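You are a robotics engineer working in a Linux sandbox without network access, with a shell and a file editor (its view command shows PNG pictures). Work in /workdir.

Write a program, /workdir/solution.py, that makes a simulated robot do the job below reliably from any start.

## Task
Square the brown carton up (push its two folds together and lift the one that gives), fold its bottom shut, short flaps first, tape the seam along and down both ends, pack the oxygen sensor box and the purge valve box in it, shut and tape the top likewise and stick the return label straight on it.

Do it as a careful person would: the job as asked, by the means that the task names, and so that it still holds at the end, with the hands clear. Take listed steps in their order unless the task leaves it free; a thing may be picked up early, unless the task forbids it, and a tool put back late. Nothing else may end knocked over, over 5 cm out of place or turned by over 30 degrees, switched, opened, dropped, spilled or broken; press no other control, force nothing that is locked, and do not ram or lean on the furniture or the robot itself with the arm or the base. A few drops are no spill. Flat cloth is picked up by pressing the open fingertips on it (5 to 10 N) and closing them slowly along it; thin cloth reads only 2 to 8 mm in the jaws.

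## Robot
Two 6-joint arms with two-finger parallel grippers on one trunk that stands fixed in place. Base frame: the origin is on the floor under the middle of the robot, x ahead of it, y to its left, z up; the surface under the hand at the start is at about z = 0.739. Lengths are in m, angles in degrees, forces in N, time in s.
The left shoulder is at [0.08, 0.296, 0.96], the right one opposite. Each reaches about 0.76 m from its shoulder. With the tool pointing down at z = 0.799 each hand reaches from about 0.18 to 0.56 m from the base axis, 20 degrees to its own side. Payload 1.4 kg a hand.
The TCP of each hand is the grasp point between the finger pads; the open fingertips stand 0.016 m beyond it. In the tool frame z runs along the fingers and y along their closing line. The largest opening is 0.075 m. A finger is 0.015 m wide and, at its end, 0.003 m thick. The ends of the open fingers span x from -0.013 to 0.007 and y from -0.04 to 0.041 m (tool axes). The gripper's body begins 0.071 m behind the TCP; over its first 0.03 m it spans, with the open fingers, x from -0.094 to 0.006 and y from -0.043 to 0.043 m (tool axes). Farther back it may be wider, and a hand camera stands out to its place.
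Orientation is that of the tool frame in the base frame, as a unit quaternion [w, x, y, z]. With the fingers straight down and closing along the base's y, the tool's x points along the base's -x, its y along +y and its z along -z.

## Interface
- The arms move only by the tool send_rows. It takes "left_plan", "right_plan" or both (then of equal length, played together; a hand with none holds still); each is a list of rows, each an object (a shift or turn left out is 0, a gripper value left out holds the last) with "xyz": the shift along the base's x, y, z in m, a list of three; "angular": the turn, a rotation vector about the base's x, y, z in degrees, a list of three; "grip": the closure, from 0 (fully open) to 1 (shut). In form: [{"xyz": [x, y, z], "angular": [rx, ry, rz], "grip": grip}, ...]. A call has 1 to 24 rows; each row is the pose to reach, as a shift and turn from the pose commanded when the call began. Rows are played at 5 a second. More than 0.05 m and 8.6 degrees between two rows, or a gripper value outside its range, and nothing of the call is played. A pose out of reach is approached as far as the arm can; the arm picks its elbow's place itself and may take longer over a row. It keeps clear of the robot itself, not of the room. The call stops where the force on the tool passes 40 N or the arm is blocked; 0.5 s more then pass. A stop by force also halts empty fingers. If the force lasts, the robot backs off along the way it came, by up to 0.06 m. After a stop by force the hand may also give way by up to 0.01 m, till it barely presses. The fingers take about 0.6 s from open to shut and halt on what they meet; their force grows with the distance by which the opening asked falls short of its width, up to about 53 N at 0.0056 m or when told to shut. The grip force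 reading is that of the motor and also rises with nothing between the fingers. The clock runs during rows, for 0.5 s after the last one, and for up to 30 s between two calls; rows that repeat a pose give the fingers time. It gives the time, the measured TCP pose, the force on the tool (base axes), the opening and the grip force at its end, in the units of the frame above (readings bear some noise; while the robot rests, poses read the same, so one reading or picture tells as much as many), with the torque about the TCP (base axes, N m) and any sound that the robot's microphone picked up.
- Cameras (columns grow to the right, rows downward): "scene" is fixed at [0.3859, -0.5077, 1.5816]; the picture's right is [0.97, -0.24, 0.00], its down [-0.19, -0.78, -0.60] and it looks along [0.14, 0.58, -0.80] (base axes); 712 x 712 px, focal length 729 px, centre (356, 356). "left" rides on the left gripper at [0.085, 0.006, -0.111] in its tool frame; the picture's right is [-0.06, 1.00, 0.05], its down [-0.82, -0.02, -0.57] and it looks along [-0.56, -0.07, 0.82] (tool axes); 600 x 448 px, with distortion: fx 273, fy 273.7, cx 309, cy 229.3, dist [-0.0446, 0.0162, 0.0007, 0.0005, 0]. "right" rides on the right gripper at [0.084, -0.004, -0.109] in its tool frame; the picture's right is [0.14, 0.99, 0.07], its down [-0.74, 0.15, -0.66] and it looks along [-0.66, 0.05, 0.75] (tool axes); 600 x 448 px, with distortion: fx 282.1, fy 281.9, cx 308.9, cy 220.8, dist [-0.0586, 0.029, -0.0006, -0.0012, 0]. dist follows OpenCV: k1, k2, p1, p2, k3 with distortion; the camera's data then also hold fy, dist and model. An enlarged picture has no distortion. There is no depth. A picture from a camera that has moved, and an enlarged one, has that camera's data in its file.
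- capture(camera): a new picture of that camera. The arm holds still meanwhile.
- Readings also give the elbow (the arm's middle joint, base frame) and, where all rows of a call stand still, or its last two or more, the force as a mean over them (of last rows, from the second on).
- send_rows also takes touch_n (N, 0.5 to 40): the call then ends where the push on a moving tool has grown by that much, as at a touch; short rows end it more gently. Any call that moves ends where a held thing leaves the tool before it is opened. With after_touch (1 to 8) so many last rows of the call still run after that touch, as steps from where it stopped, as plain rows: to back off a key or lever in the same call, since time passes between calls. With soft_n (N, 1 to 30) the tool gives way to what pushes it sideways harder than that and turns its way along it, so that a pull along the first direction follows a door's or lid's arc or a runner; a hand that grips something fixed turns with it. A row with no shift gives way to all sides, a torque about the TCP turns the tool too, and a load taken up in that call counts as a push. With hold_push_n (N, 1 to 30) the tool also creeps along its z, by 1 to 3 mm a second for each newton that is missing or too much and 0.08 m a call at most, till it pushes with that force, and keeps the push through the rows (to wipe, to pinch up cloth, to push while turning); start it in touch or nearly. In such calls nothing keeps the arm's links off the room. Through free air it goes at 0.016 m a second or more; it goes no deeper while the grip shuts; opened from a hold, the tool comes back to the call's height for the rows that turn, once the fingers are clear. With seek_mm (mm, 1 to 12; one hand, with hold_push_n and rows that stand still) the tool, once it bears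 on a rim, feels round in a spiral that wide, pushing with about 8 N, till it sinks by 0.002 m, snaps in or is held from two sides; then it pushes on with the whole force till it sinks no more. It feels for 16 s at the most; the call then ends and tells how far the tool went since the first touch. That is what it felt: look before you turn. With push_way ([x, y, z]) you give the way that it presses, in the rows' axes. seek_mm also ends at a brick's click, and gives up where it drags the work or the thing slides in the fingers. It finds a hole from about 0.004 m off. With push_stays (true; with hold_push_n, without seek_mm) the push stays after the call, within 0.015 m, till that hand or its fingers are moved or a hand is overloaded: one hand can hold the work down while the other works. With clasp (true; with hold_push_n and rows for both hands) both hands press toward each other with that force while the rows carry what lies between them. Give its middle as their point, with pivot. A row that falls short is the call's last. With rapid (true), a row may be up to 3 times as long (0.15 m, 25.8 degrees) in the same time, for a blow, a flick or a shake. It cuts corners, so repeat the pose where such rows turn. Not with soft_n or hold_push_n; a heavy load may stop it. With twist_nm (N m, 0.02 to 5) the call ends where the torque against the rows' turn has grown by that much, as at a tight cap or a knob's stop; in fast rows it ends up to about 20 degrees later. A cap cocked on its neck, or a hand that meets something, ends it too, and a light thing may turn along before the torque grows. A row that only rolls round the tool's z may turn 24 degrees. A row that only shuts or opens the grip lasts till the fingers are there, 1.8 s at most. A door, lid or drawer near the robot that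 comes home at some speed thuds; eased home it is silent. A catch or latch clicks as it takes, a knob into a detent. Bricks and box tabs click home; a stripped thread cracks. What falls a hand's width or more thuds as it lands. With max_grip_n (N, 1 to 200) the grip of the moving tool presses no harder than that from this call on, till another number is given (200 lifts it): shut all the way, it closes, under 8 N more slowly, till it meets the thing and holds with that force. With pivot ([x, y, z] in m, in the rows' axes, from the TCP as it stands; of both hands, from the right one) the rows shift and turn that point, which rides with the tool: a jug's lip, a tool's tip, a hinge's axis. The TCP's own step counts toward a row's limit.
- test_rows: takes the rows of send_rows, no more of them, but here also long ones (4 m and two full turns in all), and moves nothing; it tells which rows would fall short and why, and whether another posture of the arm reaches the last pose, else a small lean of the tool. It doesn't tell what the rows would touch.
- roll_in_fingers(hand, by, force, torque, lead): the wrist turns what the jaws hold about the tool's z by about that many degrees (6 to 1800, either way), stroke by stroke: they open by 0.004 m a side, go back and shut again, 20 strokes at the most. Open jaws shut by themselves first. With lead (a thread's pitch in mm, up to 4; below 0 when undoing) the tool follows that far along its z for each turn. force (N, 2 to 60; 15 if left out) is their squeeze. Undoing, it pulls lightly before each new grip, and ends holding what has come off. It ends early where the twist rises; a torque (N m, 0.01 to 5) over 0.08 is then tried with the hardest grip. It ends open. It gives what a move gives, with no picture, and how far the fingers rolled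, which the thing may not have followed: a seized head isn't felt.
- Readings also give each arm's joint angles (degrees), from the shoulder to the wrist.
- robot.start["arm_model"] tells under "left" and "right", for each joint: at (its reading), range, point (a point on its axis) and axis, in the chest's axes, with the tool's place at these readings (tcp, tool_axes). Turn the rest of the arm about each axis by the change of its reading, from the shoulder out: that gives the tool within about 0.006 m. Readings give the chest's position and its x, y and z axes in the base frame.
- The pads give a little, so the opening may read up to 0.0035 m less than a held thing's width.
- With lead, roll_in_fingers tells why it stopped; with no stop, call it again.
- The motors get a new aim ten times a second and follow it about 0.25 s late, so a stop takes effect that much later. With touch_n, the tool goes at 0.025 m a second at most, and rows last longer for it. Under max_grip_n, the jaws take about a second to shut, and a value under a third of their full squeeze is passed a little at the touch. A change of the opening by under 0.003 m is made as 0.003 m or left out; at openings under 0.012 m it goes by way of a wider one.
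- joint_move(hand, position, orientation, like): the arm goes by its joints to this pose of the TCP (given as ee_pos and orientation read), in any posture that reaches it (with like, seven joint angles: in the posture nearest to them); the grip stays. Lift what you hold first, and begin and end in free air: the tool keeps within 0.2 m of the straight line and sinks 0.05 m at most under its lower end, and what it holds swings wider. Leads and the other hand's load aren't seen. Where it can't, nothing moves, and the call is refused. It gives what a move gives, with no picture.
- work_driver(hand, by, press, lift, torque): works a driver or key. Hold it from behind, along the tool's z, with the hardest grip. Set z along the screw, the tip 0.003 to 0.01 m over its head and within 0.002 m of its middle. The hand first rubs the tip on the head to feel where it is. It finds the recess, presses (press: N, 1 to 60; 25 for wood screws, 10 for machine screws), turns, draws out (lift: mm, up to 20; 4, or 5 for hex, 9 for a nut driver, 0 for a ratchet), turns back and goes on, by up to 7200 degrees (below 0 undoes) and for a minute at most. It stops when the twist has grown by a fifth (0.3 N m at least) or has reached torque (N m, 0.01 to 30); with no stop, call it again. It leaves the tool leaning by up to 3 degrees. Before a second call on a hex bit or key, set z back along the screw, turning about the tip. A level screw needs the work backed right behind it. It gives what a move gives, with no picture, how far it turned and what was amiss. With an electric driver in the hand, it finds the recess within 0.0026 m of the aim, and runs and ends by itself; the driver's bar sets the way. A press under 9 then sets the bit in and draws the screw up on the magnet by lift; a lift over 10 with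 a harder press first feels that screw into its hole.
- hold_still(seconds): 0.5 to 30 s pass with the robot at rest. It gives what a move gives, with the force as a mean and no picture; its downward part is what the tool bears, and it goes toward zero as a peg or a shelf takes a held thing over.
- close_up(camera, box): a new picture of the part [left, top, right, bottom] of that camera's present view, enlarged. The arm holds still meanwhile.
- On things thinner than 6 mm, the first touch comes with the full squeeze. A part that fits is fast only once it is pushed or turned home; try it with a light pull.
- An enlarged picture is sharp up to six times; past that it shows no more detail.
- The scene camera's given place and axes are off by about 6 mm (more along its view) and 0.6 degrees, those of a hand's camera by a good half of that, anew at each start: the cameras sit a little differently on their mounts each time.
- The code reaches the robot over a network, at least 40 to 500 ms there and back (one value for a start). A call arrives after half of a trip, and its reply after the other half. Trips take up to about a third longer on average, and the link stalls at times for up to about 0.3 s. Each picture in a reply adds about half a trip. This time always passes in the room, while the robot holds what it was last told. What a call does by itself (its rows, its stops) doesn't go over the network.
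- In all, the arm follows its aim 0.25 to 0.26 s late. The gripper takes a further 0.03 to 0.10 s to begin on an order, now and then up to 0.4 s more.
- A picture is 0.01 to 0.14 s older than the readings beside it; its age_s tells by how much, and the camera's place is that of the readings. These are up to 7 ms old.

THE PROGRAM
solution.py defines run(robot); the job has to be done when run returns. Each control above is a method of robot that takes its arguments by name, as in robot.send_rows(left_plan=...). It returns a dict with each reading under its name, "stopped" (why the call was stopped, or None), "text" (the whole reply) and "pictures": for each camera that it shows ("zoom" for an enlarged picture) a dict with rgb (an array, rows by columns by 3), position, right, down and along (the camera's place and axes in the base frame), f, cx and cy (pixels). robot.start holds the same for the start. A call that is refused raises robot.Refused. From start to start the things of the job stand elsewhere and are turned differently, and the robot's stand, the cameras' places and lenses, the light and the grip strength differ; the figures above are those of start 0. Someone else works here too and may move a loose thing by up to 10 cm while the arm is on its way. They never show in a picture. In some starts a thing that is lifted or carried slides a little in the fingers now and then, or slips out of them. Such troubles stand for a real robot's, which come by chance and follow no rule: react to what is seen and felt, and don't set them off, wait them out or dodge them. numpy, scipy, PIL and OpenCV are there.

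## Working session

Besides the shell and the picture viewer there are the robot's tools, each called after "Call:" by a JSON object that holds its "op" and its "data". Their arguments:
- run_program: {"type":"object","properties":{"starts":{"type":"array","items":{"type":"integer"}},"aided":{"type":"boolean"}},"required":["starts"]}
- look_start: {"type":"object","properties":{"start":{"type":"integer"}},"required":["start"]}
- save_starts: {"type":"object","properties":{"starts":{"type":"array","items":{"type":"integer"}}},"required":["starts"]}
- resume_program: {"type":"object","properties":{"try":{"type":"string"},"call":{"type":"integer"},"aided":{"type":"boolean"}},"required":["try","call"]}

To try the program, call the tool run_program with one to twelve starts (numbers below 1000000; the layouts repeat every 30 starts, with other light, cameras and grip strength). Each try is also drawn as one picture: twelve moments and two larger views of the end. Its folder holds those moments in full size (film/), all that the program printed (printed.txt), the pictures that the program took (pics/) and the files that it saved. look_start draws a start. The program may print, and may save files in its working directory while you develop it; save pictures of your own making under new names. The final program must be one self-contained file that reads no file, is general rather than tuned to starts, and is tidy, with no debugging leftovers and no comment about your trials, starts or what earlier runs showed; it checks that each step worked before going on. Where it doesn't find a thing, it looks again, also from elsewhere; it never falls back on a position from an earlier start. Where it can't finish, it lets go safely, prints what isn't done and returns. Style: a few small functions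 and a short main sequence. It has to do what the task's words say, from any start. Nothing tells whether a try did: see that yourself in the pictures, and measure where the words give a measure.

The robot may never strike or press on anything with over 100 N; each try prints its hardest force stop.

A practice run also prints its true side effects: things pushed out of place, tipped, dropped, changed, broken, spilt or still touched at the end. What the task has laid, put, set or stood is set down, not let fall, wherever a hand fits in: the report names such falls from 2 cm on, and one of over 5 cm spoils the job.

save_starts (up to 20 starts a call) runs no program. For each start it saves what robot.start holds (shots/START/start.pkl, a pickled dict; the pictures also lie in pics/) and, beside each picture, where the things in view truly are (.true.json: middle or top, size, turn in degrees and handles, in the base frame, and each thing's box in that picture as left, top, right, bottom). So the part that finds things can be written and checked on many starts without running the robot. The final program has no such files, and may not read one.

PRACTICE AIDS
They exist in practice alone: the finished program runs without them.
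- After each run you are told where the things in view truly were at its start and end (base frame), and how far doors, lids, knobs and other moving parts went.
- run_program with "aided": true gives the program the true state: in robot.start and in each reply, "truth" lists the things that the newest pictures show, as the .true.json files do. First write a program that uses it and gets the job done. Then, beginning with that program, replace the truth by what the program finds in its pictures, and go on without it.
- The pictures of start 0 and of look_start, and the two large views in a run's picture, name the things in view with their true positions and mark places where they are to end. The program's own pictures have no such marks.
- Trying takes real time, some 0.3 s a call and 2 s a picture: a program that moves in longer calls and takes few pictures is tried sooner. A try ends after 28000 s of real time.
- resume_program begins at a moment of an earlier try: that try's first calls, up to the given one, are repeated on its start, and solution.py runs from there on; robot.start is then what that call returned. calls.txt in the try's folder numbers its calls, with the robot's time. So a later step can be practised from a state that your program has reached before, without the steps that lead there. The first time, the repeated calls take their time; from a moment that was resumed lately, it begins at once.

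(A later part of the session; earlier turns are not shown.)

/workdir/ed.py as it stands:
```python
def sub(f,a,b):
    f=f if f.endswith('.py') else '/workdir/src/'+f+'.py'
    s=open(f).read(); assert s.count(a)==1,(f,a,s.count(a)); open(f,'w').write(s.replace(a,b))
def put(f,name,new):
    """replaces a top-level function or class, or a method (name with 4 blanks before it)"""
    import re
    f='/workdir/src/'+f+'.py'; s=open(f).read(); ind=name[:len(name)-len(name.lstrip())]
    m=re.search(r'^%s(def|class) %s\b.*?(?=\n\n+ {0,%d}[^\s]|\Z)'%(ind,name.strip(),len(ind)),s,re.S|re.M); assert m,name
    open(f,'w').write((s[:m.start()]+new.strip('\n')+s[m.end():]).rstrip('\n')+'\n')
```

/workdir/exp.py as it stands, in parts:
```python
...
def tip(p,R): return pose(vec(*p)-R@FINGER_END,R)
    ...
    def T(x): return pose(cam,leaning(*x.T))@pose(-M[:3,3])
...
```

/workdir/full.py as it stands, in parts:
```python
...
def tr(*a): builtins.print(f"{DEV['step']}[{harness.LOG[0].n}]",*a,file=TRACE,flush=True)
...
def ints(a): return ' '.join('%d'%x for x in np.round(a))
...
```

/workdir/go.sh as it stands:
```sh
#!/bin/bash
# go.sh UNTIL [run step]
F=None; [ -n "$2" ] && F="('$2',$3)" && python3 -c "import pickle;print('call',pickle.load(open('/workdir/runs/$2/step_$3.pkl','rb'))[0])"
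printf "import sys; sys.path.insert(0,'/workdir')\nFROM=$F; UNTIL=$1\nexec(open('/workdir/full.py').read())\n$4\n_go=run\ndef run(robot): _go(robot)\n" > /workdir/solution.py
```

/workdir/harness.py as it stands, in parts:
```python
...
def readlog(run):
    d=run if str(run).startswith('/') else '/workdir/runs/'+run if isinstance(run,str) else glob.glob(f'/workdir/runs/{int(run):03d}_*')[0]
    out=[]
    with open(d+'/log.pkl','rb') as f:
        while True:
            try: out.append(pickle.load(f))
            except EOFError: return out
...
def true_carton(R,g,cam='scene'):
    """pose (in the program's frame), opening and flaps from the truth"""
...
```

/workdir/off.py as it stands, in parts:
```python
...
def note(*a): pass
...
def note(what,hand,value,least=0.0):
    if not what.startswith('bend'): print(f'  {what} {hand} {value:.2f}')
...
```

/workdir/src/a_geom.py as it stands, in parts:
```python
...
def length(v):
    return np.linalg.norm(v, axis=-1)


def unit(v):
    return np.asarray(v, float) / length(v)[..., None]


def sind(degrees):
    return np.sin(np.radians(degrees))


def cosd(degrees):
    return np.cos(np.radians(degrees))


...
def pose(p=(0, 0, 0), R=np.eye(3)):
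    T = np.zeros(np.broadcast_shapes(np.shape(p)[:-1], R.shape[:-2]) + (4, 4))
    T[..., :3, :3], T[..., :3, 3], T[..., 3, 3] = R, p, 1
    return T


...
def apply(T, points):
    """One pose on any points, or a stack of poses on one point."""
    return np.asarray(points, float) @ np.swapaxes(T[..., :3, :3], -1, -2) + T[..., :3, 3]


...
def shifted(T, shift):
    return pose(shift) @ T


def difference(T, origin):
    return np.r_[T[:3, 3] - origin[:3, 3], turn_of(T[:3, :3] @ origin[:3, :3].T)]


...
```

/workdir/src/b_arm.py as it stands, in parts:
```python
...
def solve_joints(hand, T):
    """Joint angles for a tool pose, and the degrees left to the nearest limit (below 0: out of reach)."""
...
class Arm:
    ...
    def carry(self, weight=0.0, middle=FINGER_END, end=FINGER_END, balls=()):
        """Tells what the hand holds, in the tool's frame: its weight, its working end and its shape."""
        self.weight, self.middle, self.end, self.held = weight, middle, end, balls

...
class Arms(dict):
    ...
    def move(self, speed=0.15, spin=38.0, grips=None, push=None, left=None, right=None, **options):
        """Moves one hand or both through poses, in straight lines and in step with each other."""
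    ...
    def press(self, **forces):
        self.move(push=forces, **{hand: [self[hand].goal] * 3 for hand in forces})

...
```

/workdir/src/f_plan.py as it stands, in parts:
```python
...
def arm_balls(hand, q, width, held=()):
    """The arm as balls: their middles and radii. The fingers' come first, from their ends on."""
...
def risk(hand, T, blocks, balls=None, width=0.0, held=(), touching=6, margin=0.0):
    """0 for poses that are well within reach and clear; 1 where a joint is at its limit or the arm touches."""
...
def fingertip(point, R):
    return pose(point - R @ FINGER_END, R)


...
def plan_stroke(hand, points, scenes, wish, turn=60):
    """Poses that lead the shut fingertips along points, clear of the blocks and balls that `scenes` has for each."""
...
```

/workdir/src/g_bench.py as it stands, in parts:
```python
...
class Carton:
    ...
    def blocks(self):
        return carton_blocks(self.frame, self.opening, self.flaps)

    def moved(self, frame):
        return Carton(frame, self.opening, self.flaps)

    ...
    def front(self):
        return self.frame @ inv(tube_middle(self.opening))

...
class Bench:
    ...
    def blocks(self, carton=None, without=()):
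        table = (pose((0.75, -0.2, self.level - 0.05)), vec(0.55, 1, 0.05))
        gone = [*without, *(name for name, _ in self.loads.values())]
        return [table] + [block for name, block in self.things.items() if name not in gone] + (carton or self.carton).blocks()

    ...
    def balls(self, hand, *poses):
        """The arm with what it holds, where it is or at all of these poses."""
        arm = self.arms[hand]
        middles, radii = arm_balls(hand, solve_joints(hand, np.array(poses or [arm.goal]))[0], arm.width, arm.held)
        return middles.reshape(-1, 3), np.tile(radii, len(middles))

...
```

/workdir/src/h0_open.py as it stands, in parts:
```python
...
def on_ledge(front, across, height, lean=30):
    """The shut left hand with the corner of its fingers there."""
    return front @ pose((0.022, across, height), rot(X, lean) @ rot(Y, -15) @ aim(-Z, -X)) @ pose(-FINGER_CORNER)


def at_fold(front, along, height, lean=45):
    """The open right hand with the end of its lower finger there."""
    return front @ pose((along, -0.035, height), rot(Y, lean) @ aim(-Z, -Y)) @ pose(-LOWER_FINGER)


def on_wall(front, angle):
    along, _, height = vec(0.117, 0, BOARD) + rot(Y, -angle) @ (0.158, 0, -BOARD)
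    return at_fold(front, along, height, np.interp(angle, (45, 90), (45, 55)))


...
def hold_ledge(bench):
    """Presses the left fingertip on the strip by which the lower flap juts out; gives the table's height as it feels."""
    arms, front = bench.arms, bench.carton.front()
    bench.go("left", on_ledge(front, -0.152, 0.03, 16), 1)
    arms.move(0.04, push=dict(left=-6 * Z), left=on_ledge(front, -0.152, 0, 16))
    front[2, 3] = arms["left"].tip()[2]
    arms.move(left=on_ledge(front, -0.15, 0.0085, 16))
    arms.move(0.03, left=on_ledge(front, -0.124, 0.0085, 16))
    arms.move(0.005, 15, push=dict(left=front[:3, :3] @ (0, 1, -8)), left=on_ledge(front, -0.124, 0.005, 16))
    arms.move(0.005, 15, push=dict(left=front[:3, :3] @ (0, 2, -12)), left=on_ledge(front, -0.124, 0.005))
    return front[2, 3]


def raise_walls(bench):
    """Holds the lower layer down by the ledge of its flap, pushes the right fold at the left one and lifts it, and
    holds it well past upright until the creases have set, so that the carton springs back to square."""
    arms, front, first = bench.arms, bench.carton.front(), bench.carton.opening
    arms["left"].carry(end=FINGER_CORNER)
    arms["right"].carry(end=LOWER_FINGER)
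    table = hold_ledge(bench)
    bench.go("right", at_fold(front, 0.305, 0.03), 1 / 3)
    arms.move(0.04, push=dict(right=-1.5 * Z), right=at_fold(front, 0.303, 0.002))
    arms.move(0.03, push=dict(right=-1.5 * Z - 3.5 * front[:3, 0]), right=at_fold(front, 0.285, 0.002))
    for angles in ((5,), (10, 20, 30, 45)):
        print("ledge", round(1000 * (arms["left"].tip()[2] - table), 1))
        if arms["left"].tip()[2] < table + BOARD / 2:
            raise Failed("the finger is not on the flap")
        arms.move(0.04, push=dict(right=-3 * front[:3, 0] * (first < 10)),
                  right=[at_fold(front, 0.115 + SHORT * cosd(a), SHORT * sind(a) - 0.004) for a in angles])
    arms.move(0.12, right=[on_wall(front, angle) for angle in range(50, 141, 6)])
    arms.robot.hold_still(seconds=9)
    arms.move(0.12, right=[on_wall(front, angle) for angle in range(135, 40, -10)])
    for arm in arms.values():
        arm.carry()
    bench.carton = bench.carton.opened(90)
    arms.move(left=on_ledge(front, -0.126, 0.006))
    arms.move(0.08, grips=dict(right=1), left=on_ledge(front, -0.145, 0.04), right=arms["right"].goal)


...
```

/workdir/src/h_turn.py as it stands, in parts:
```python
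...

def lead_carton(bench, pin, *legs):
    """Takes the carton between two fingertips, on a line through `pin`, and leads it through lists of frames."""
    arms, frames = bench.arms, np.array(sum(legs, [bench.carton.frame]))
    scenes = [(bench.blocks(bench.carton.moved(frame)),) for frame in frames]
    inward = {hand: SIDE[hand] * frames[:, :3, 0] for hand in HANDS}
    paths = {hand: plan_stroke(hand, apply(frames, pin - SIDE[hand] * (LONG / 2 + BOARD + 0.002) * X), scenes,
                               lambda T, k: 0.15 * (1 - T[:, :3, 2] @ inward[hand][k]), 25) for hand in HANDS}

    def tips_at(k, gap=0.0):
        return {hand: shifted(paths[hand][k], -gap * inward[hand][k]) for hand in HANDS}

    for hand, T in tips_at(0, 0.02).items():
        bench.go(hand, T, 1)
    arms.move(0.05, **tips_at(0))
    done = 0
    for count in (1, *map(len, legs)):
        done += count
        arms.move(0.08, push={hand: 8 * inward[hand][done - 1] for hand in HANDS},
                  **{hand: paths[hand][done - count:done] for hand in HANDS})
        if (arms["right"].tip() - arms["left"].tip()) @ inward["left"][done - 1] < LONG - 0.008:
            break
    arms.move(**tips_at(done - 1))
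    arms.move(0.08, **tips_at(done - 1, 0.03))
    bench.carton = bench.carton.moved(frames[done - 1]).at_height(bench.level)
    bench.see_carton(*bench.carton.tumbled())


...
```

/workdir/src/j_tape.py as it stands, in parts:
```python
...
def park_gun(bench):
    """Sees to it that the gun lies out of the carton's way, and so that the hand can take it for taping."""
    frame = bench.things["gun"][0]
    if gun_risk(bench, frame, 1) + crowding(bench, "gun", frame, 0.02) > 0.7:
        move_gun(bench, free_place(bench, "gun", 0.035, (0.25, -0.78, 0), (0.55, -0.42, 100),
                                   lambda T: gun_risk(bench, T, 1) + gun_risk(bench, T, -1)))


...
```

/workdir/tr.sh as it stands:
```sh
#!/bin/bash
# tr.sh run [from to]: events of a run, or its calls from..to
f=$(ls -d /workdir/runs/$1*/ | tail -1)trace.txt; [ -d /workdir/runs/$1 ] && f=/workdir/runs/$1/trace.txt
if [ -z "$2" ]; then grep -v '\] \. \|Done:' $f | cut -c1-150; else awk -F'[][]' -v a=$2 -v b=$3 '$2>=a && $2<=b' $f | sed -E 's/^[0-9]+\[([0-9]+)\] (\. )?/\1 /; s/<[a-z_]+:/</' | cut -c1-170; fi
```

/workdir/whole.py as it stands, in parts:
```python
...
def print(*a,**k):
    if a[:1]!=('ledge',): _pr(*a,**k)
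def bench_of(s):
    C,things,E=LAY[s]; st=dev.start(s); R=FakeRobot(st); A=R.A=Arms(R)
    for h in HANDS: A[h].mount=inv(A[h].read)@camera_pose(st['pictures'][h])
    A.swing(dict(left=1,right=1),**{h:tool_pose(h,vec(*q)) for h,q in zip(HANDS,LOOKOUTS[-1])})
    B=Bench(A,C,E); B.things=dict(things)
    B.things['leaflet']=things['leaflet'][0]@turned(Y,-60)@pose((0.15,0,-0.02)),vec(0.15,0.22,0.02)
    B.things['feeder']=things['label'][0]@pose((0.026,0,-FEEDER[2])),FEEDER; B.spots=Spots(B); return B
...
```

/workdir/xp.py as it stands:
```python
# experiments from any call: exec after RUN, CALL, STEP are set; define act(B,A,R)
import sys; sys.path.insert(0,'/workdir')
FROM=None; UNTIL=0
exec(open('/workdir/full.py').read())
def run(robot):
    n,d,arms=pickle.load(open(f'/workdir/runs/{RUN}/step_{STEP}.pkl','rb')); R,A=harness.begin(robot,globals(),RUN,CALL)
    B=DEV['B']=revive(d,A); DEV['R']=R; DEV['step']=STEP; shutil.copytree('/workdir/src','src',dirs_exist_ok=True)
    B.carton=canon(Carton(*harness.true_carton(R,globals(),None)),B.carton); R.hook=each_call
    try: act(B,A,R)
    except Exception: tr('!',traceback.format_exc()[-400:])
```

```bash
cd /workdir && cat > tmp/q.py <<'EOF'
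exec(open('/workdir/off.py').read())
for run,ns in (('109_start0',(274,308)),('109_start1',(286,324,336)),('109_start2',(294,393)),('109_start6',(344,385,397)),('109_start12',(299,312)),('101_start0',(268,)),('101_start5',(264,)),('101_start2',(287,)),('101_start1',(308,))):
    L={l['n']:l for l in harness.readlog(run)}
    for n0 in ns:
      out=[]
      for n in (n0,n0+1):
        l=L[n]; A={}
        for h in HANDS:
            a=A[h]=Arm.__new__(Arm); a.__dict__.update(l['arms'][h]); a.note(l['reply'])
        out.append(' '.join(str((100*A[h].at()[:3,:3].T@unit(A[h].push))[:2].round().astype(int))+' w%.0f'%(1000*A[h].width) for h in HANDS)+' d %.0f'%(1000*length(A['left'].tip()-A['right'].tip())))
      print(run,n0,' | '.join(out),l['reply']['t'])
EOF
python3 tmp/q.py; grep -n "tilt\|gap\|lost" runs/10[2-6]*/trace.txt | grep -v '\] \. ' | cut -c1-150 | head -30
```

```text
109_start0 274 [-33  -5] w0 [ 74 -13] w0 d 253 | [-19  -2] w0 [ 69 -15] w0 d 213 617.0
109_start0 308 [-30   1] w0 [ 52 -40] w0 d 252 | [-30   1] w0 [ 52 -40] w0 d 251 703.7
109_start1 286 [-34   3] w0 [78 -2] w0 d 250 | [-21   3] w0 [74 -4] w0 d 210 642.1
109_start1 324 [-40  12] w0 [64 11] w0 d 250 | [-27  15] w0 [61  8] w0 d 214 748.5
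109_start1 336 [-33   4] w0 [58 10] w0 d 249 | [-30   4] w0 [57 12] w0 d 248 784.8
109_start2 294 [-35   8] w0 [ 71 -21] w0 d 250 | [-23   9] w0 [ 67 -22] w0 d 210 658.5
109_start2 393 [-10 -11] w0 [15 27] w0 d 248 | [-10 -11] w0 [14 28] w0 d 245 975.7
109_start6 344 [-34   5] w0 [ 74 -15] w0 d 255 | [-21   6] w0 [ 69 -17] w0 d 213 749.4
109_start6 385 [-34   5] w0 [ 59 -34] w0 d 254 | [-21   8] w0 [ 55 -31] w0 d 215 858.1
109_start6 397 [-32   3] w0 [ 55 -30] w0 d 254 | [-30   3] w0 [ 56 -29] w0 d 252 892.5
109_start12 299 [-29   4] w0 [ 73 -14] w0 d 251 | [-18   5] w0 [ 68 -16] w0 d 213 681.8
109_start12 312 [-28   4] w0 [64 32] w0 d 250 | [-26   2] w0 [64 33] w0 d 249 718.5
101_start0 268 [-25  15] w0 [61 42] w0 d 254 | [-23  16] w0 [62 43] w0 d 252 592.0
101_start5 264 [-25  24] w0 [60 42] w0 d 254 | [-23  22] w0 [61 42] w0 d 252 589.1
101_start2 287 [-25  22] w0 [60 41] w0 d 251 | [-23  22] w0 [61 42] w0 d 250 616.0
101_start1 308 [-27  24] w0 [ 73 -11] w0 d 250 | [-23  24] w0 [ 74 -12] w0 d 249 664.4
```

```bash
cd /workdir && cat > solution.py <<'EOF'
RUN,CALL,STEP='109_start12',269,6
exec(open('/workdir/xp.py').read())
def act(B,A,R):
    face=B.carton.face(); L=plan_stroke('left',[apply(face,(-0.09,0.06,0.002))],[(B.blocks(),)],lambda T,k:1+T[:,2,2])[0]
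    B.go('left',shifted(L,0.02*Z),1); A.move(0.05,left=L); A.press(left=-25*Z)
    p=apply(face,(0.06,-0.055,0.002))
    for a,b in ((0,0),(10,0),(20,0),(35,0),(50,0),(-10,0),(-20,0),(-35,0),(0,10),(0,20),(0,40),(-20,20),(20,20),(45,20),(45,40)):
        n=unit(vec(np.tan(np.radians(a)),np.tan(np.radians(b)),1)); R0=aim(-Z,-X)@aim(n,X).T
        Ts=fingertip(p,rot(Z,np.arange(0,360,5))@R0); r=risk('right',Ts,B.blocks(),B.balls('left'),touching=12); T=Ts[r.argmin()]
        if r.min()>1.5: tr('res',a,b,'no'); continue
        B.go('right',shifted(T,0.015*Z),1); A.move(0.05,push=dict(right=-10*Z),right=[T]*2); out=[]
        for s in (1,-1):
            A.move(0.06,push=dict(right=-10*Z),right=shifted(T,s*0.03*face[:3,0])); out.append(f"lag {1000*A['right'].lag()@face[:3,0]:.0f} F {A['right'].force@face[:3,0]:.1f} {A['right'].force[2]:.0f}")
        tr('res',a,b,*out); A.move(right=[T,shifted(T,0.03*Z)])
EOF
```

```text
(no output)
```

Call:
{"op": "resume_program", "data": {"try": "109_start12", "call": 269}}

```text
start 12: the program ran to its end; ended at 624 s after 13 calls; force stops 0; side effects: ship carton back bottom is still touched; ship carton front bottom is still touched; picture: runs/111_start12/film.png
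truly, at the start (base frame, m): brown carton middle [0.463, -0.114, 0.745], turned -104.0 degrees; oxygen sensor box middle [0.356, 0.121, 0.762], turned 65.0 degrees; brown carton inside top [0.42, -0.103, 0.832], turned -104.0 degrees; purge valve box middle [0.338, 0.24, 0.765], turned -164.0 degrees; return label middle [0.56, 0.15, 0.819], turned -88.0 degrees; brown carton front bottom flap middle [0.372, -0.092, 0.745], turned to 0.0 degrees (shut 90.0, open 0.0); brown carton left bottom flap middle [0.384, -0.058, 0.752], turned to 0.0 degrees (shut 90.0, open 0.0); brown carton left wall middle [0.472, -0.08, 0.752], turned to 2.0 degrees (shut 90.0, open 0.0); brown carton back bottom flap middle [0.332, -0.257, 0.755], turned to 0.0 degrees (shut 90.0, open 0.0); brown carton right bottom flap middle [0.328, -0.292, 0.748], turned to -0.0 degrees (shut 90.0, open 0.0); brown carton back wall middle [0.423, -0.279, 0.755], turned to 178.0 degrees (shut 90.0, open 0.0); label feeder middle [0.586, 0.151, 0.781], turned -88.0 degrees; brown carton right wall middle [0.415, -0.313, 0.748], turned to 2.0 degrees (shut 90.0, open 0.0); brown carton left top flap middle [0.559, -0.101, 0.752], turned to 0.0 degrees (shut 90.0, open 0.0); brown carton front top flap middle [0.555, -0.136, 0.745], turned to 0.0 degrees (shut 90.0, open 0.0); brown carton back top flap middle [0.514, -0.301, 0.755], turned to 0.0 degrees (shut 90.0, open 0.0)
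truly, at the end (base frame, m): brown carton middle [0.364, -0.166, 0.88], turned -51.0 degrees; oxygen sensor box middle [0.451, 0.311, 0.762], turned 123.0 degrees; brown carton inside top [0.431, -0.112, 0.925], turned -51.0 degrees; purge valve box middle [0.338, 0.24, 0.765], turned -164.0 degrees; return label middle [0.56, 0.15, 0.819], turned -88.0 degrees; brown carton front bottom flap middle [0.397, -0.139, 0.93], turned to 90.3 degrees (shut 90.0, open 0.0); brown carton left bottom flap middle [0.383, -0.053, 0.923], turned to 94.8 degrees (shut 90.0, open 0.0); brown carton right bottom flap middle [0.483, -0.175, 0.924], turned to 93.3 degrees (shut 90.0, open 0.0); brown carton left wall middle [0.357, -0.019, 0.88], turned to 88.4 degrees (shut 90.0, open 0.0); brown carton back bottom flap middle [0.468, -0.088, 0.93], turned to 90.4 degrees (shut 90.0, open 0.0); brown carton right wall middle [0.509, -0.209, 0.88], turned to 88.4 degrees (shut 90.0, open 0.0); brown carton back wall middle [0.502, -0.061, 0.88], turned to 91.6 degrees (shut 90.0, open 0.0); brown carton left top flap middle [0.357, -0.019, 0.79], turned to -0.0 degrees (shut 90.0, open 0.0); brown carton front top flap middle [0.364, -0.166, 0.786], turned to -0.0 degrees (shut 90.0, open 0.0); brown carton right top flap middle [0.509, -0.209, 0.79], turned to 0.0 degrees (shut 90.0, open 0.0); brown carton back top flap middle [0.501, -0.062, 0.786], turned to 1.9 degrees (shut 90.0, open 0.0)
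truly, parts that move: brown carton front bottom flap turns from 90 (shut) to 0 (open) degrees: 0 at the start, 0 to 90.4 on the way, 90.3 at the end; brown carton left bottom flap turns from 90 (shut) to 0 (open) degrees: 0 at the start, 0 to 94.8 on the way, 94.8 at the end; brown carton left wall turns from 90 (shut) to 0 (open) degrees: 2 at the start, 2 to 88.4 on the way, 88.4 at the end; brown carton back bottom flap turns from 90 (shut) to 0 (open) degrees: 0 at the start, 0 to 90.4 on the way, 90.4 at the end; brown carton right bottom flap turns from 90 (shut) to 0 (open) degrees: -0 at the start, -0 to 93.3 on the way, 93.3 at the end; brown carton back wall turns from 90 (shut) to 0 (open) degrees: 178 at the start, 91.6 to 178 on the way, 91.6 at the end; brown carton right wall turns from 90 (shut) to 0 (open) degrees: 2 at the start, 2 to 88.4 on the way, 88.4 at the end; brown carton left top flap turns from 90 (shut) to 0 (open) degrees: 0 at the start, 0 to 0 on the way, -0 at the end
```

```bash
cd /workdir && grep "res \|!" runs/111*/trace.txt
```

```text
6[277] res 0 0 lag 23 F -7.8 4 lag -32 F 7.8 9
6[282] ! [282] right hand out of reach, approached as far as the arm can row 5 (row 5: the arm would meet the other arm; short by 0.012 m and 0.0 degrees)
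6[282] ! ^^
```

```bash
cd /workdir && python3 - <<'EOF'
from ed import *
sub('solution.py',"B.balls('left'),touching=12)","(B.balls('left')[0],B.balls('left')[1]+0.04),touching=12)")
sub('solution.py',"lambda T,k:1+T[:,2,2]","lambda T,k:3*(1-T[:,:3,2]@unit(face[:3,0]-Z))")
sub('solution.py',"(0.06,-0.055,0.002)","(0.075,-0.05,0.002)")
EOF
```

```text
(no output)
```

Call:
{"op": "resume_program", "data": {"try": "109_start12", "call": 269}}

```text
start 12: the program ran to its end; ended at 736 s after 80 calls; force stops 0; side effects: ship carton back bottom is still touched; picture: runs/112_start12/film.png
truly, at the start (base frame, m): brown carton middle [0.463, -0.114, 0.745], turned -104.0 degrees; oxygen sensor box middle [0.356, 0.121, 0.762], turned 65.0 degrees; brown carton inside top [0.42, -0.103, 0.832], turned -104.0 degrees; purge valve box middle [0.338, 0.24, 0.765], turned -164.0 degrees; return label middle [0.56, 0.15, 0.819], turned -88.0 degrees; brown carton front bottom flap middle [0.372, -0.092, 0.745], turned to 0.0 degrees (shut 90.0, open 0.0); brown carton left bottom flap middle [0.384, -0.058, 0.752], turned to 0.0 degrees (shut 90.0, open 0.0); brown carton left wall middle [0.472, -0.08, 0.752], turned to 2.0 degrees (shut 90.0, open 0.0); brown carton back bottom flap middle [0.332, -0.257, 0.755], turned to 0.0 degrees (shut 90.0, open 0.0); brown carton right bottom flap middle [0.328, -0.292, 0.748], turned to -0.0 degrees (shut 90.0, open 0.0); brown carton back wall middle [0.423, -0.279, 0.755], turned to 178.0 degrees (shut 90.0, open 0.0); label feeder middle [0.586, 0.151, 0.781], turned -88.0 degrees; brown carton right wall middle [0.415, -0.313, 0.748], turned to 2.0 degrees (shut 90.0, open 0.0); brown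 carton left top flap middle [0.559, -0.101, 0.752], turned to 0.0 degrees (shut 90.0, open 0.0); brown carton front top flap middle [0.555, -0.136, 0.745], turned to 0.0 degrees (shut 90.0, open 0.0); brown carton back top flap middle [0.514, -0.301, 0.755], turned to 0.0 degrees (shut 90.0, open 0.0)
truly, at the end (base frame, m): brown carton middle [0.374, -0.15, 0.88], turned -54.0 degrees; oxygen sensor box middle [0.451, 0.311, 0.762], turned 123.0 degrees; brown carton inside top [0.445, -0.098, 0.922], turned -54.0 degrees; purge valve box middle [0.338, 0.24, 0.765], turned -164.0 degrees; return label middle [0.56, 0.15, 0.819], turned -88.0 degrees; brown carton left bottom flap middle [0.399, -0.037, 0.921], turned to 94.8 degrees (shut 90.0, open 0.0); brown carton left wall middle [0.374, -0.002, 0.878], turned to 88.4 degrees (shut 90.0, open 0.0); brown carton right bottom flap middle [0.494, -0.163, 0.922], turned to 93.3 degrees (shut 90.0, open 0.0); brown carton front bottom flap middle [0.41, -0.124, 0.929], turned to 90.2 degrees (shut 90.0, open 0.0); brown carton back bottom flap middle [0.483, -0.076, 0.927], turned to 90.4 degrees (shut 90.0, open 0.0); brown carton back wall middle [0.517, -0.051, 0.876], turned to 91.6 degrees (shut 90.0, open 0.0); brown carton right wall middle [0.517, -0.199, 0.878], turned to 88.4 degrees (shut 90.0, open 0.0); brown carton left top flap middle [0.373, -0.003, 0.788], turned to -0.0 degrees (shut 90.0, open 0.0); brown carton back top flap middle [0.505, -0.06, 0.784], turned to 17.5 degrees (shut 90.0, open 0.0); brown carton front top flap middle [0.37, -0.153, 0.786], turned to -5.1 degrees (shut 90.0, open 0.0); brown carton right top flap middle [0.516, -0.2, 0.788], turned to 0.0 degrees (shut 90.0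, open 0.0)
truly, parts that move: brown carton front bottom flap turns from 90 (shut) to 0 (open) degrees: 0 at the start, 0 to 90.4 on the way, 90.2 at the end; brown carton left bottom flap turns from 90 (shut) to 0 (open) degrees: 0 at the start, 0 to 94.8 on the way, 94.8 at the end; brown carton left wall turns from 90 (shut) to 0 (open) degrees: 2 at the start, 2 to 88.4 on the way, 88.4 at the end; brown carton back bottom flap turns from 90 (shut) to 0 (open) degrees: 0 at the start, 0 to 90.4 on the way, 90.4 at the end; brown carton right bottom flap turns from 90 (shut) to 0 (open) degrees: -0 at the start, -0 to 93.3 on the way, 93.3 at the end; brown carton back wall turns from 90 (shut) to 0 (open) degrees: 178 at the start, 91.6 to 178 on the way, 91.6 at the end; brown carton right wall turns from 90 (shut) to 0 (open) degrees: 2 at the start, 2 to 88.4 on the way, 88.4 at the end; brown carton left top flap turns from 90 (shut) to 0 (open) degrees: 0 at the start, -0.1 to 0 on the way, -0 at the end
```

```bash
cd /workdir && grep "res \|!" runs/112*/trace.txt
```

```text
6[277] res 0 0 lag 25 F -7.3 6 lag -30 F 8.1 10
6[282] res 10 0 lag 31 F -5.2 7 lag -26 F 4.6 9
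6[287] res 20 0 lag 33 F -6.1 10 lag -24 F 5.4 9
6[292] res 35 0 lag 32 F -7.2 12 lag -24 F 7.2 8
6[297] res 50 0 lag -1 F -0.8 8 lag -0 F 0.7 10
6[302] res -10 0 lag 24 F -8.3 6 lag -32 F 7.1 9
6[307] res -20 0 lag 23 F -10.0 7 lag -32 F 5.4 11
6[312] res -35 0 lag 23 F -9.4 8 lag -30 F 8.9 11
6[318] res 0 10 lag 30 F -6.3 9 lag -23 F 4.9 7
6[323] res 0 20 lag 32 F -6.6 11 lag -20 F 4.4 7
6[328] res 0 40 lag 28 F -10.8 14 lag -14 F 5.4 7
6[333] res -20 20 lag 31 F -10.0 16 lag -13 F 3.7 7
6[338] res 20 20 lag 31 F -7.1 13 lag -19 F 5.8 7
6[343] res 45 20 lag 26 F -10.5 16 lag 0 F 0.9 10
6[348] res 45 40 lag 6 F -3.8 9 lag -4 F 2.2 6
```

```bash
cd /workdir && python3 - <<'EOF'
from ed import *
sub('h_turn','''def lead_carton(''','''def slickness(T, push):
    """0 where the shut fingers press that way with the rubber edge of one pad."""
    along, across, straight = (push @ T[:, :3, :3]).T
    return (along / 0.55) ** 4 + np.maximum(0, 1 - abs(across) / 0.3) ** 2 + (1 - straight)


def lead_carton(''')
sub('h_turn','0.15 * (1 - T[:, :3, 2] @ inward[hand][k])','slickness(T, inward[hand][k])')
EOF
for s in 0 1 2 3 6 12; do echo "== $s" $(grep "! ledge" runs/109_start$s/trace.txt | awk '{print $4}'); done; for r in 109_start3 109_start6 109_start12; do echo $r; grep "raise_walls" runs/$r/trace.txt | head -12 | awk -F'|' '{split($1,a," "); split($2,b,";"); print a[1],substr(a[3],1,14),a[5],a[6],a[7],a[8],a[9],a[10],a[12],"|",b[1],"|",b[2]}'; done
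```

```text
== 0 3.6 3.5
== 1 3.6 3.6
== 2 3.3 3.4
== 3 4.0 4.1 3.7 3.7 3.8 3.8 3.6 3.6 3.9 4.1
== 6 11.7 11.9 4.0 3.9
== 12 3.6 3.6
109_start3
2[82] hold_ledge:55< -3 -1 1, 0 0 0 2 |  -4 12 1 F -1 3 11  |  0 1 0 F 0 0 -1 
2[83] hold_ledge:57< -3 -1 1, 0 0 0 2 |  -2 3 -1 F 1 -4 -1  |  0 1 0 F 0 0 -2 
2[84] hold_ledge:58< -1 -3 1, 0 0 -1 2 |  -1 2 -1 F -3 6 1  |  0 1 0 F 0 0 -1 
2[85] hold_ledge:59< -1 -3 1, 0 0 -1 2 |  -2 3 -1 F 0 -1 12  |  0 1 0 F 0 0 -1 
2[86] hold_ledge:60< -1 -3 1, 0 0 -1 2 |  0 3 -1 F -1 -1 12  |  0 1 0 F 0 -1 -1 
2[87] go:132<raise_w -1 -3 1, 0 0 -1 2 |  0 3 -1 F -1 -1 12  |  0 0 0 F -1 2 1 
2[88] raise_walls:72 -1 -3 1, 0 0 -1 2 |  1 3 -1 F 1 -2 11  |  -1 -1 -1 F -2 0 5 
2[89] raise_walls:73 0 -3 1, 0 0 0 2 |  1 3 -1 F 0 -1 10  |  -2 0 -1 F -3 -5 1 
2[90] raise_walls:78 1 -2 4, 0 0 0 4 |  2 4 -1 F 1 -1 10  |  0 0 -3 F -2 -2 -1 
2[91] raise_walls:78 25 30 1, 0 0 0 2 |  1 7 -4 F -2 0 12  |  3 11 4 F 1 -2 -1 
2[92] raise_walls:80 25 30 1, 0 0 0 2 |  1 7 -4 F -1 0 12  |  -2 1 1 F 0 0 2 
2[93] raise_walls:81 25 30 1, 0 0 0 2 |  1 7 -4 F -1 1 11  |  -2 1 1 F 0 -2 1 
109_start6
2[79] hold_ledge:55< 0 1 1, 0 0 0 2 |  -7 13 -2 F 0 2 8  |  1 0 0 F 0 -1 0 
2[80] hold_ledge:57< 0 1 1, 0 0 0 2 |  -3 4 -1 F 1 -4 -1  |  1 0 0 F 1 -1 -1 
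2[81] hold_ledge:58< 5 -3 0, 0 0 -1 2 |  -2 -1 3 F -3 5 2  |  1 0 0 F 0 0 0 
2[82] hold_ledge:59< 5 -3 0, 0 0 -1 2 |  -2 -1 7 F 0 -1 12  |  1 0 0 F 0 -2 0 
2[83] hold_ledge:60< 5 -3 1, 0 0 -1 2 |  1 0 7 F -2 0 14  |  1 0 0 F 0 -1 -1 
2[84] go:132<raise_w 5 -3 1, 0 0 -1 2 |  1 0 7 F -2 0 14  |  -2 2 0 F 0 0 1 
2[85] raise_walls:72 5 -3 0, 0 0 -1 2 |  1 0 7 F -1 0 13  |  -1 -2 -2 F -1 -1 1 
2[86] raise_walls:73 6 -3 0, 0 0 -1 2 |  1 0 7 F -2 0 13  |  -1 1 -2 F -1 -7 0 
2[87] raise_walls:78 7 -2 7, -1 -2 0 2 |  2 0 7 F -2 2 13  |  1 0 -6 F 1 -5 -4 
2[88] raise_walls:78 22 28 1, 0 0 0 2 |  -1 8 -4 F -2 2 13  |  2 11 5 F 0 -2 -1 thud
2[89] raise_walls:80 22 28 1, 0 0 0 2 |  -1 8 -4 F -2 1 12  |  0 -1 1 F 1 -3 0 
2[90] raise_walls:81 22 28 1, 0 0 0 2 |  -1 8 -4 F -2 1 12  |  0 0 1 F 0 0 2 
109_start12
2[65] hold_ledge:55< 0 2 0, 0 0 0 2 |  -9 13 -2 F 0 0 12  |  -1 0 -1 F 0 -1 -1 
2[66] hold_ledge:57< 0 2 0, 0 0 0 2 |  -7 8 -6 F -1 1 0  |  -1 0 -1 F 0 -1 0 
2[67] hold_ledge:58< 4 0 0, 0 0 -1 2 |  -3 2 -1 F -3 6 1  |  -1 0 -1 F 1 0 0 
2[68] hold_ledge:59< 4 0 0, 0 0 -1 2 |  -3 3 -2 F -3 3 10  |  -1 0 -1 F 1 -1 -1 
2[69] hold_ledge:60< 4 0 0, 0 0 -1 2 |  -2 4 -1 F -1 0 11  |  -1 0 -1 F 1 -2 -1 
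2[70] go:132<raise_w 4 0 0, 0 0 -1 2 |  -1 4 -1 F -2 -1 10  |  0 0 1 F -2 2 0 
2[71] raise_walls:72 4 0 0, 0 0 -1 2 |  -1 4 -1 F -1 0 11  |  0 -2 -2 F -1 -1 3 
2[72] raise_walls:73 5 0 1, 0 0 -1 2 |  -1 4 -1 F 0 -1 10  |  -2 3 -2 F 0 -5 -3 
2[73] raise_walls:78 5 1 5, 0 0 -1 5 |  -1 4 -1 F -1 -1 9  |  -1 2 -2 F 0 -4 -1 
2[74] raise_walls:78 15 25 58, 0 0 0 45 |  0 5 -1 F -2 -2 10  |  -1 2 -2 F 2 -4 -3 
2[75] raise_walls:80 58 140 57, 0 0 0 135 |  0 6 -2 F 0 0 9  |  0 -3 10 F -3 -5 7 
2[76] raise_walls:81 58 140 57, 0 0 0 135 |  0 6 -2 F 0 1 10  |  0 -3 10 F -2 -4 6 
```

```bash
cd /workdir && python3 - <<'EOF'
from ed import *
sub('h0_open','''    bench.go("left", on_ledge(front, -0.152, 0.03, 16), 1)
    arms.move(0.04, push=dict(left=-6 * Z), left=on_ledge(front, -0.152, 0, 16))
    front[2, 3] = arms["left"].tip()[2]
    arms.move(left=on_ledge(front, -0.15, 0.0085, 16))
''','''    bench.go("left", on_ledge(front, -0.158, 0.03, 16), 1)
    arms.move(0.05, left=on_ledge(front, -0.158, -0.004, 16))
    arms.press(left=-5 * Z)
    front[2, 3] = arms["left"].tip()[2]
    arms.move(left=[on_ledge(front, -0.155, height, 16) for height in (0.02, 0.02, 0.0085)])
''')
sub('h0_open','arms["left"].tip()[2] < table + BOARD / 2','abs(arms["left"].tip()[2] - table - 0.004) > 0.0023')
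sub('h0_open','pose((along, -0.035, height)','pose((along, -0.08, height)')
EOF
./go.sh 4 109_start3 2; python3 whole.py 4 0 1 3 10
```

```text
call 45
0 #0 #1 #2; ARMS square_up:96/raise_walls 3 #3 3s 63 calls
1 choose_spot 7.6 #0 #1 #2; ARMS square_up:96/raise_walls 10 #3 4s 80 calls
3 choose_spot 2.9 #0 #1 #2 #3 3s 65 calls
10 choose_spot 1.8 #0 #1 #2; ARMS square_up:96/raise_walls 12 #3 3s 80 calls
```

```bash
cd /workdir && cat > tmp/t.py <<'EOF'
import sys; __name__='x'
exec(open('/workdir/whole.py').read())
names=['f']*24+['b%d'%i for i in range(9)]+['m1','m2','m3']+['br']*4+['cam']+['w1','w2','w3']+['fo1','fo2','fo3','fo4','elbow','u1','u2']
B=bench_of(int(sys.argv[1])); park_gun(B); B.carton=B.carton.moved(B.spots.flat); front=B.carton.front(); A=B.arms
A['left'].carry(end=FINGER_CORNER); hold_ledge(B)
for L in (A['left'].told,A['left'].goal):
  for a in (45,75,90,105,120,130,140):
    b=[arm_balls(h,solve_joints(h,T)[0],w) for h,T,w in zip(HANDS,(L,on_wall(front,a)),(0,0.05))]
    d=length(b[0][0][:,None]-b[1][0])-b[0][1][:,None]-b[1][1]; i,j=np.unravel_index(d.argmin(),d.shape); print(a,round(1000*d.min()),names[i],names[j],end='; ')
  print()
EOF
python3 tmp/t.py 0
```

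```text
45 137 w1 f; 75 98 w1 f; 90 85 w1 f; 105 71 w1 f; 120 58 w1 cam; 130 32 w1 cam; 140 5 w1 cam; 
45 123 b8 f; 75 77 w1 f; 90 62 w1 f; 105 56 w1 f; 120 19 w1 cam; 130 -8 w1 cam; 140 -32 w1 cam; 
```

```bash
cd /workdir && python3 - <<'EOF'
from ed import *
sub('h0_open','def at_fold(front, along, height, lean=45):','def at_fold(front, along, height, lean=45, turn=0):')
sub('h0_open','rot(Y, lean) @ aim(-Z, -Y)','rot(Z, turn) @ rot(Y, lean) @ aim(-Z, -Y)')
sub('h0_open','np.interp(angle, (45, 90), (45, 55)))','np.interp(angle, (45, 90), (45, 55)), np.interp(angle, (90, 135), (0, 25)))')
EOF
python3 tmp/t.py 0; python3 whole.py 4 0 1 11; ./go.sh 4 109_start3 2
```

```text
45 137 w1 f; 75 98 w1 f; 90 85 w1 f; 105 72 w1 f; 120 70 w1 f; 130 65 w1 cam; 140 48 w1 cam; 
45 123 b8 f; 75 77 w1 f; 90 62 w1 f; 105 54 w1 f; 120 46 w1 cam; 130 33 w1 cam; 140 21 w1 cam; 
0 #0 #1 #2 #3 3s 63 calls
1 choose_spot 7.6 #0 #1 #2 #3 3s 80 calls
11 choose_spot 1.4; choose_spot 1.1; choose_spot 9.1; choose_spot 1.7 #0; free_place 4.5 #1 #2 #3 4s 76 calls
call 45
```

Call:
{"op": "resume_program", "data": {"try": "109_start3", "call": 45, "aided": true}}

```text
start 3: the program ran to its end; ended at 904 s after 296 calls; force stops 0; side effects: none; picture: runs/113_start3/film.png
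truly, at the start (base frame, m): brown carton middle [0.403, -0.101, 0.739], turned -103.0 degrees; oxygen sensor box middle [0.353, 0.163, 0.755], turned -123.0 degrees; brown carton inside top [0.359, -0.091, 0.826], turned -103.0 degrees; purge valve box middle [0.474, 0.072, 0.758], turned -15.0 degrees; return label middle [0.609, -0.046, 0.812], turned -111.0 degrees; brown carton back bottom flap middle [0.274, -0.246, 0.749], turned to 0.0 degrees (shut 90.0, open 0.0); brown carton back wall middle [0.365, -0.266, 0.749], turned to 178.0 degrees (shut 90.0, open 0.0); brown carton front bottom flap middle [0.311, -0.08, 0.739], turned to 0.0 degrees (shut 90.0, open 0.0); brown carton left bottom flap middle [0.323, -0.046, 0.746], turned to 0.0 degrees (shut 90.0, open 0.0); brown carton right wall middle [0.357, -0.301, 0.742], turned to 2.0 degrees (shut 90.0, open 0.0); brown carton left wall middle [0.41, -0.066, 0.746], turned to 2.0 degrees (shut 90.0, open 0.0); brown carton back top flap middle [0.457, -0.287, 0.749], turned to 0.0 degrees (shut 90.0, open 0.0); brown carton front top flap middle [0.494, -0.121, 0.739], turned to 0.0 degrees (shut 90.0, open 0.0); brown carton left top flap middle [0.498, -0.086, 0.746], turned to 0.0 degrees (shut 90.0, open 0.0)
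truly, at the end (base frame, m): oxygen sensor box middle [0.353, 0.163, 0.755], turned -123.0 degrees; brown carton inside top [0.401, -0.234, 0.826], turned -125.0 degrees; purge valve box middle [0.479, 0.24, 0.758], turned -64.0 degrees; return label middle [0.609, -0.046, 0.812], turned -111.0 degrees; brown carton back wall middle [0.339, -0.399, 0.749], turned to 178.0 degrees (shut 90.0, open 0.0); brown carton back bottom flap middle [0.263, -0.344, 0.749], turned to 0.2 degrees (shut 90.0, open 0.0); brown carton right wall middle [0.319, -0.427, 0.742], turned to 2.0 degrees (shut 90.0, open 0.0); brown carton right bottom flap middle [0.245, -0.375, 0.742], turned to 0.1 degrees (shut 90.0, open 0.0); brown carton back top flap middle [0.415, -0.453, 0.75], turned to -1.0 degrees (shut 90.0, open 0.0); brown carton right top flap middle [0.392, -0.479, 0.743], turned to 0.7 degrees (shut 90.0, open 0.0); brown carton front bottom flap middle [0.361, -0.206, 0.74], turned to 0.9 degrees (shut 90.0, open 0.0); brown carton left wall middle [0.458, -0.232, 0.746], turned to 2.0 degrees (shut 90.0, open 0.0); brown carton left bottom flap middle [0.385, -0.179, 0.746], turned to -0.6 degrees (shut 90.0, open 0.0); brown carton front top flap middle [0.514, -0.315, 0.74], turned to 0.8 degrees (shut 90.0, open 0.0); brown carton left top flap middle [0.531, -0.284, 0.747], turned to -0.8 degrees (shut 90.0, open 0.0); red tape gun middle [0.387, -0.686, 0.766], turned 13.0 degrees
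truly, parts that move: brown carton back bottom flap turns from 90 (shut) to 0 (open) degrees: 0 at the start, -0.4 to 0.2 on the way, 0.2 at the end; brown carton back wall turns from 90 (shut) to 0 (open) degrees: 178 at the start, 173.8 to 178 on the way, 178 at the end; brown carton front bottom flap turns from 90 (shut) to 0 (open) degrees: 0 at the start, -0.1 to 0.9 on the way, 0.9 at the end; brown carton left bottom flap turns from 90 (shut) to 0 (open) degrees: 0 at the start, -0.8 to 0.2 on the way, -0.6 at the end; brown carton right wall turns from 90 (shut) to 0 (open) degrees: 2 at the start, 2 to 6.2 on the way, 2 at the end; brown carton left wall turns from 90 (shut) to 0 (open) degrees: 2 at the start, 2 to 6.2 on the way, 2 at the end; brown carton back top flap turns from 90 (shut) to 0 (open) degrees: 0 at the start, -1 to 0 on the way, -1 at the end; brown carton front top flap turns from 90 (shut) to 0 (open) degrees: 0 at the start, 0 to 1 on the way, 0.8 at the end
2[103] Trouble: the carton did not stay open
2[158] Trouble: the carton did not stay open
2[216] Trouble: the carton did not stay open
2[276] Trouble: the carton did not stay open
2[332] Trouble: the carton did not stay open
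2[341] Stopped: a step went wrong five times. Not done: squaring the carton u
calls 341 691 s real
```

```bash
cd /workdir && cat > op.sh <<'EOF'
grep "raise_walls\|! ledge" runs/$1*/trace.txt | head -${2:-16} | awk -F'|' '{split($1,a," "); split($2,b,";"); print a[1],substr(a[3],1,14),(a[3]=="ledge"?a[4]:""),a[5],a[6],a[7],a[8],a[9],a[10],a[12],"|",b[1],"|",b[2]}'
EOF
chmod +x op.sh; ./op.sh 113; ./tr.sh 109_start2 | grep "^11" | head -12
```

```text
2[82] hold_ledge:55<  -4 -2 1, 0 0 0 2 |  1 0 5 F 1 -2 4  |  0 2 0 F 1 0 -2 
2[83] hold_ledge:56<  -4 -2 1, 0 0 0 2 |  1 0 5 F 1 -1 9  |  0 2 0 F 0 0 -1 
2[84] hold_ledge:58<  -4 -2 1, 0 0 0 2 |  0 0 -2 F -1 0 2  |  0 2 0 F 1 0 -1 
2[85] hold_ledge:59<  -2 -4 1, 0 0 -1 2 |  -2 2 -1 F -4 8 1  |  0 2 0 F 0 0 -1 
2[86] hold_ledge:60<  -2 -4 1, 0 0 -1 2 |  -2 3 -2 F -3 4 10  |  0 2 0 F 1 0 -1 
2[87] hold_ledge:61<  -2 -4 1, 0 0 -1 2 |  1 3 -1 F -1 0 10  |  0 2 0 F 0 0 0 
2[88] go:132<raise_w  -2 -4 1, 0 0 -1 2 |  1 3 -1 F 0 -1 10  |  -2 3 0 F 0 2 2 
2[89] raise_walls:73  -2 -4 1, 0 0 -1 2 |  1 3 -1 F 0 -2 9  |  -2 0 -1 F -2 -4 7 
2[90] raise_walls:74  -1 -3 1, 0 0 -1 2 |  1 3 -1 F -1 -2 10  |  -2 2 -1 F -2 -3 2 
2[90] ledge 3.8        |  | 
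2[91] raise_walls:79  0 -2 4, 0 0 0 4 |  2 4 -1 F 1 -2 9  |  -1 2 -2 F -2 -4 -2 
2[91] ledge 3.8        |  | 
2[92] raise_walls:79  26 29 0, 0 0 -7 2 |  1 6 -4 F -1 1 12  |  2 10 6 F 1 -3 0 thud
2[93] raise_walls:81  26 29 0, 0 0 -7 2 |  1 6 -4 F -2 -1 12  |  -2 1 1 F -4 1 0 
2[94] raise_walls:82  26 29 0, 0 0 -7 2 |  1 6 -4 F -1 0 11  |  -2 1 1 F -2 1 1 
2[95] raise_walls:83  26 29 0, 0 0 -7 2 |  1 6 -4 F -1 1 10  |  -1 1 1 F -1 2 0 
11[612] STEP sticking the label on
11[615] found label 0.87 label off -1 3 -6, 1 tilt 0
11[615] cost plan_label_grasp [-47.93  29.03  -0.63] 0.57
11[665] ! Trouble: the return label is not to be seen
11[678] seen 0.79 off -3 2 1, 0 0 0 op 92 fl 90 92 90 96 / 91 fl 90 90 90 90
11[680] found label 0.85 label off -1 4 -6, 1 tilt 0
11[680] cost plan_label_grasp [-48.1   29.2   -0.79] 0.59
11[729] ! Trouble: the return label is not to be seen
11[742] seen 0.83 off -2 2 1, 0 0 0 op 92 fl 90 92 90 96 / 91 fl 90 90 88 90
11[744] found label 0.87 label off -1 4 -6, 1 tilt 0
11[744] cost plan_label_grasp [-47.88  29.21  -0.87] 0.60
11[793] ! Trouble: the return label is not to be seen
```

```bash
cd /workdir && cat > solution.py <<'EOF'
RUN,CALL,STEP='113_start3',91,2
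exec(open('/workdir/xp.py').read())
def act(B,A,R):
    front=A['right'].goal@inv(at_fold(np.eye(4),0.115+SHORT*cosd(5),SHORT*sind(5)-0.004))
    for a in (5,7,9,12,16,22):
        A.move(0.04,push=dict(right=-3*front[:3,0]),right=at_fold(front,0.115+SHORT*cosd(a),SHORT*sind(a)-0.004))
        R.capture(camera='scene'); t=Carton(*harness.true_carton(R,globals(),None)); F=t.front()
        if a in (5,9,16): R.capture(camera='left'); R.capture(camera='right')
        d=difference(inv(front)@F,np.eye(4))
        tr('res',a,'op %.1f'%t.opening,ints(1000*d[:3]),d[3:].round(1),t.flaps[:4].round(),*[ints(1000*apply(inv(F),A[h].tip()))+' F '+ints(front[:3,:3].T@A[h].force)+' ;' for h in HANDS])
EOF
```

```text
(no output)
```

Call:
{"op": "resume_program", "data": {"try": "113_start3", "call": 91, "aided": true}}

```text
start 3: the program ran to its end; ended at 217 s after 18 calls; force stops 0; side effects: ship carton back bottom is still touched; ship carton right bottom is still touched; ship carton front bottom is still touched; picture: runs/114_start3/film.png
truly, at the start (base frame, m): brown carton middle [0.403, -0.101, 0.739], turned -103.0 degrees; oxygen sensor box middle [0.353, 0.163, 0.755], turned -123.0 degrees; brown carton inside top [0.359, -0.091, 0.826], turned -103.0 degrees; purge valve box middle [0.474, 0.072, 0.758], turned -15.0 degrees; return label middle [0.609, -0.046, 0.812], turned -111.0 degrees; brown carton back bottom flap middle [0.274, -0.246, 0.749], turned to 0.0 degrees (shut 90.0, open 0.0); brown carton back wall middle [0.365, -0.266, 0.749], turned to 178.0 degrees (shut 90.0, open 0.0); brown carton front bottom flap middle [0.311, -0.08, 0.739], turned to 0.0 degrees (shut 90.0, open 0.0); brown carton left bottom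 flap middle [0.323, -0.046, 0.746], turned to 0.0 degrees (shut 90.0, open 0.0); brown carton right wall middle [0.357, -0.301, 0.742], turned to 2.0 degrees (shut 90.0, open 0.0); brown carton left wall middle [0.41, -0.066, 0.746], turned to 2.0 degrees (shut 90.0, open 0.0); brown carton back top flap middle [0.457, -0.287, 0.749], turned to 0.0 degrees (shut 90.0, open 0.0); brown carton front top flap middle [0.494, -0.121, 0.739], turned to 0.0 degrees (shut 90.0, open 0.0); brown carton left top flap middle [0.498, -0.086, 0.746], turned to 0.0 degrees (shut 90.0, open 0.0)
truly, at the end (base frame, m): oxygen sensor box middle [0.353, 0.163, 0.755], turned -123.0 degrees; brown carton inside top [0.382, -0.245, 0.837], turned -125.0 degrees; purge valve box middle [0.479, 0.24, 0.758], turned -64.0 degrees; return label middle [0.609, -0.046, 0.812], turned -111.0 degrees; brown carton front bottom flap middle [0.35, -0.223, 0.744], turned to -0.5 degrees (shut 90.0, open 0.0); brown carton left bottom flap middle [0.373, -0.191, 0.774], turned to 0.2 degrees (shut 90.0, open 0.0); brown carton right bottom flap middle [0.235, -0.389, 0.771], turned to 0.8 degrees (shut 90.0, open 0.0); brown carton back bottom flap middle [0.252, -0.352, 0.799], turned to 0.1 degrees (shut 90.0, open 0.0); brown carton right wall middle [0.308, -0.44, 0.781], turned to 17.2 degrees (shut 90.0, open 0.0); brown carton back wall middle [0.328, -0.406, 0.809], turned to 162.8 degrees (shut 90.0, open 0.0); brown carton left wall middle [0.446, -0.242, 0.784], turned to 17.2 degrees (shut 90.0, open 0.0); brown carton right top flap middle [0.382, -0.491, 0.791], turned to -0.0 degrees (shut 90.0, open 0.0); brown carton back top flap middle [0.405, -0.459, 0.82], turned to 0.0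 degrees (shut 90.0, open 0.0); brown carton left top flap middle [0.52, -0.293, 0.795], turned to 0.0 degrees (shut 90.0, open 0.0); red tape gun middle [0.387, -0.686, 0.766], turned 13.0 degrees; label feeder middle [0.634, -0.056, 0.775], turned -111.0 degrees
truly, parts that move: brown carton back bottom flap turns from 90 (shut) to 0 (open) degrees: 0 at the start, 0 to 0.1 on the way, 0.1 at the end; brown carton back wall turns from 90 (shut) to 0 (open) degrees: 178 at the start, 162.7 to 178 on the way, 162.8 at the end; brown carton front bottom flap turns from 90 (shut) to 0 (open) degrees: 0 at the start, -0.5 to 0 on the way, -0.5 at the end; brown carton left bottom flap turns from 90 (shut) to 0 (open) degrees: 0 at the start, 0 to 0.2 on the way, 0.2 at the end; brown carton right wall turns from 90 (shut) to 0 (open) degrees: 2 at the start, 2 to 17.3 on the way, 17.2 at the end; brown carton left wall turns from 90 (shut) to 0 (open) degrees: 2 at the start, 2 to 17.3 on the way, 17.2 at the end; brown carton back top flap turns from 90 (shut) to 0 (open) degrees: 0 at the start, 0 to 0 on the way, 0 at the end; brown carton front top flap turns from 90 (shut) to 0 (open) degrees: 0 at the start, 0 to 0 on the way, 0 at the end
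```

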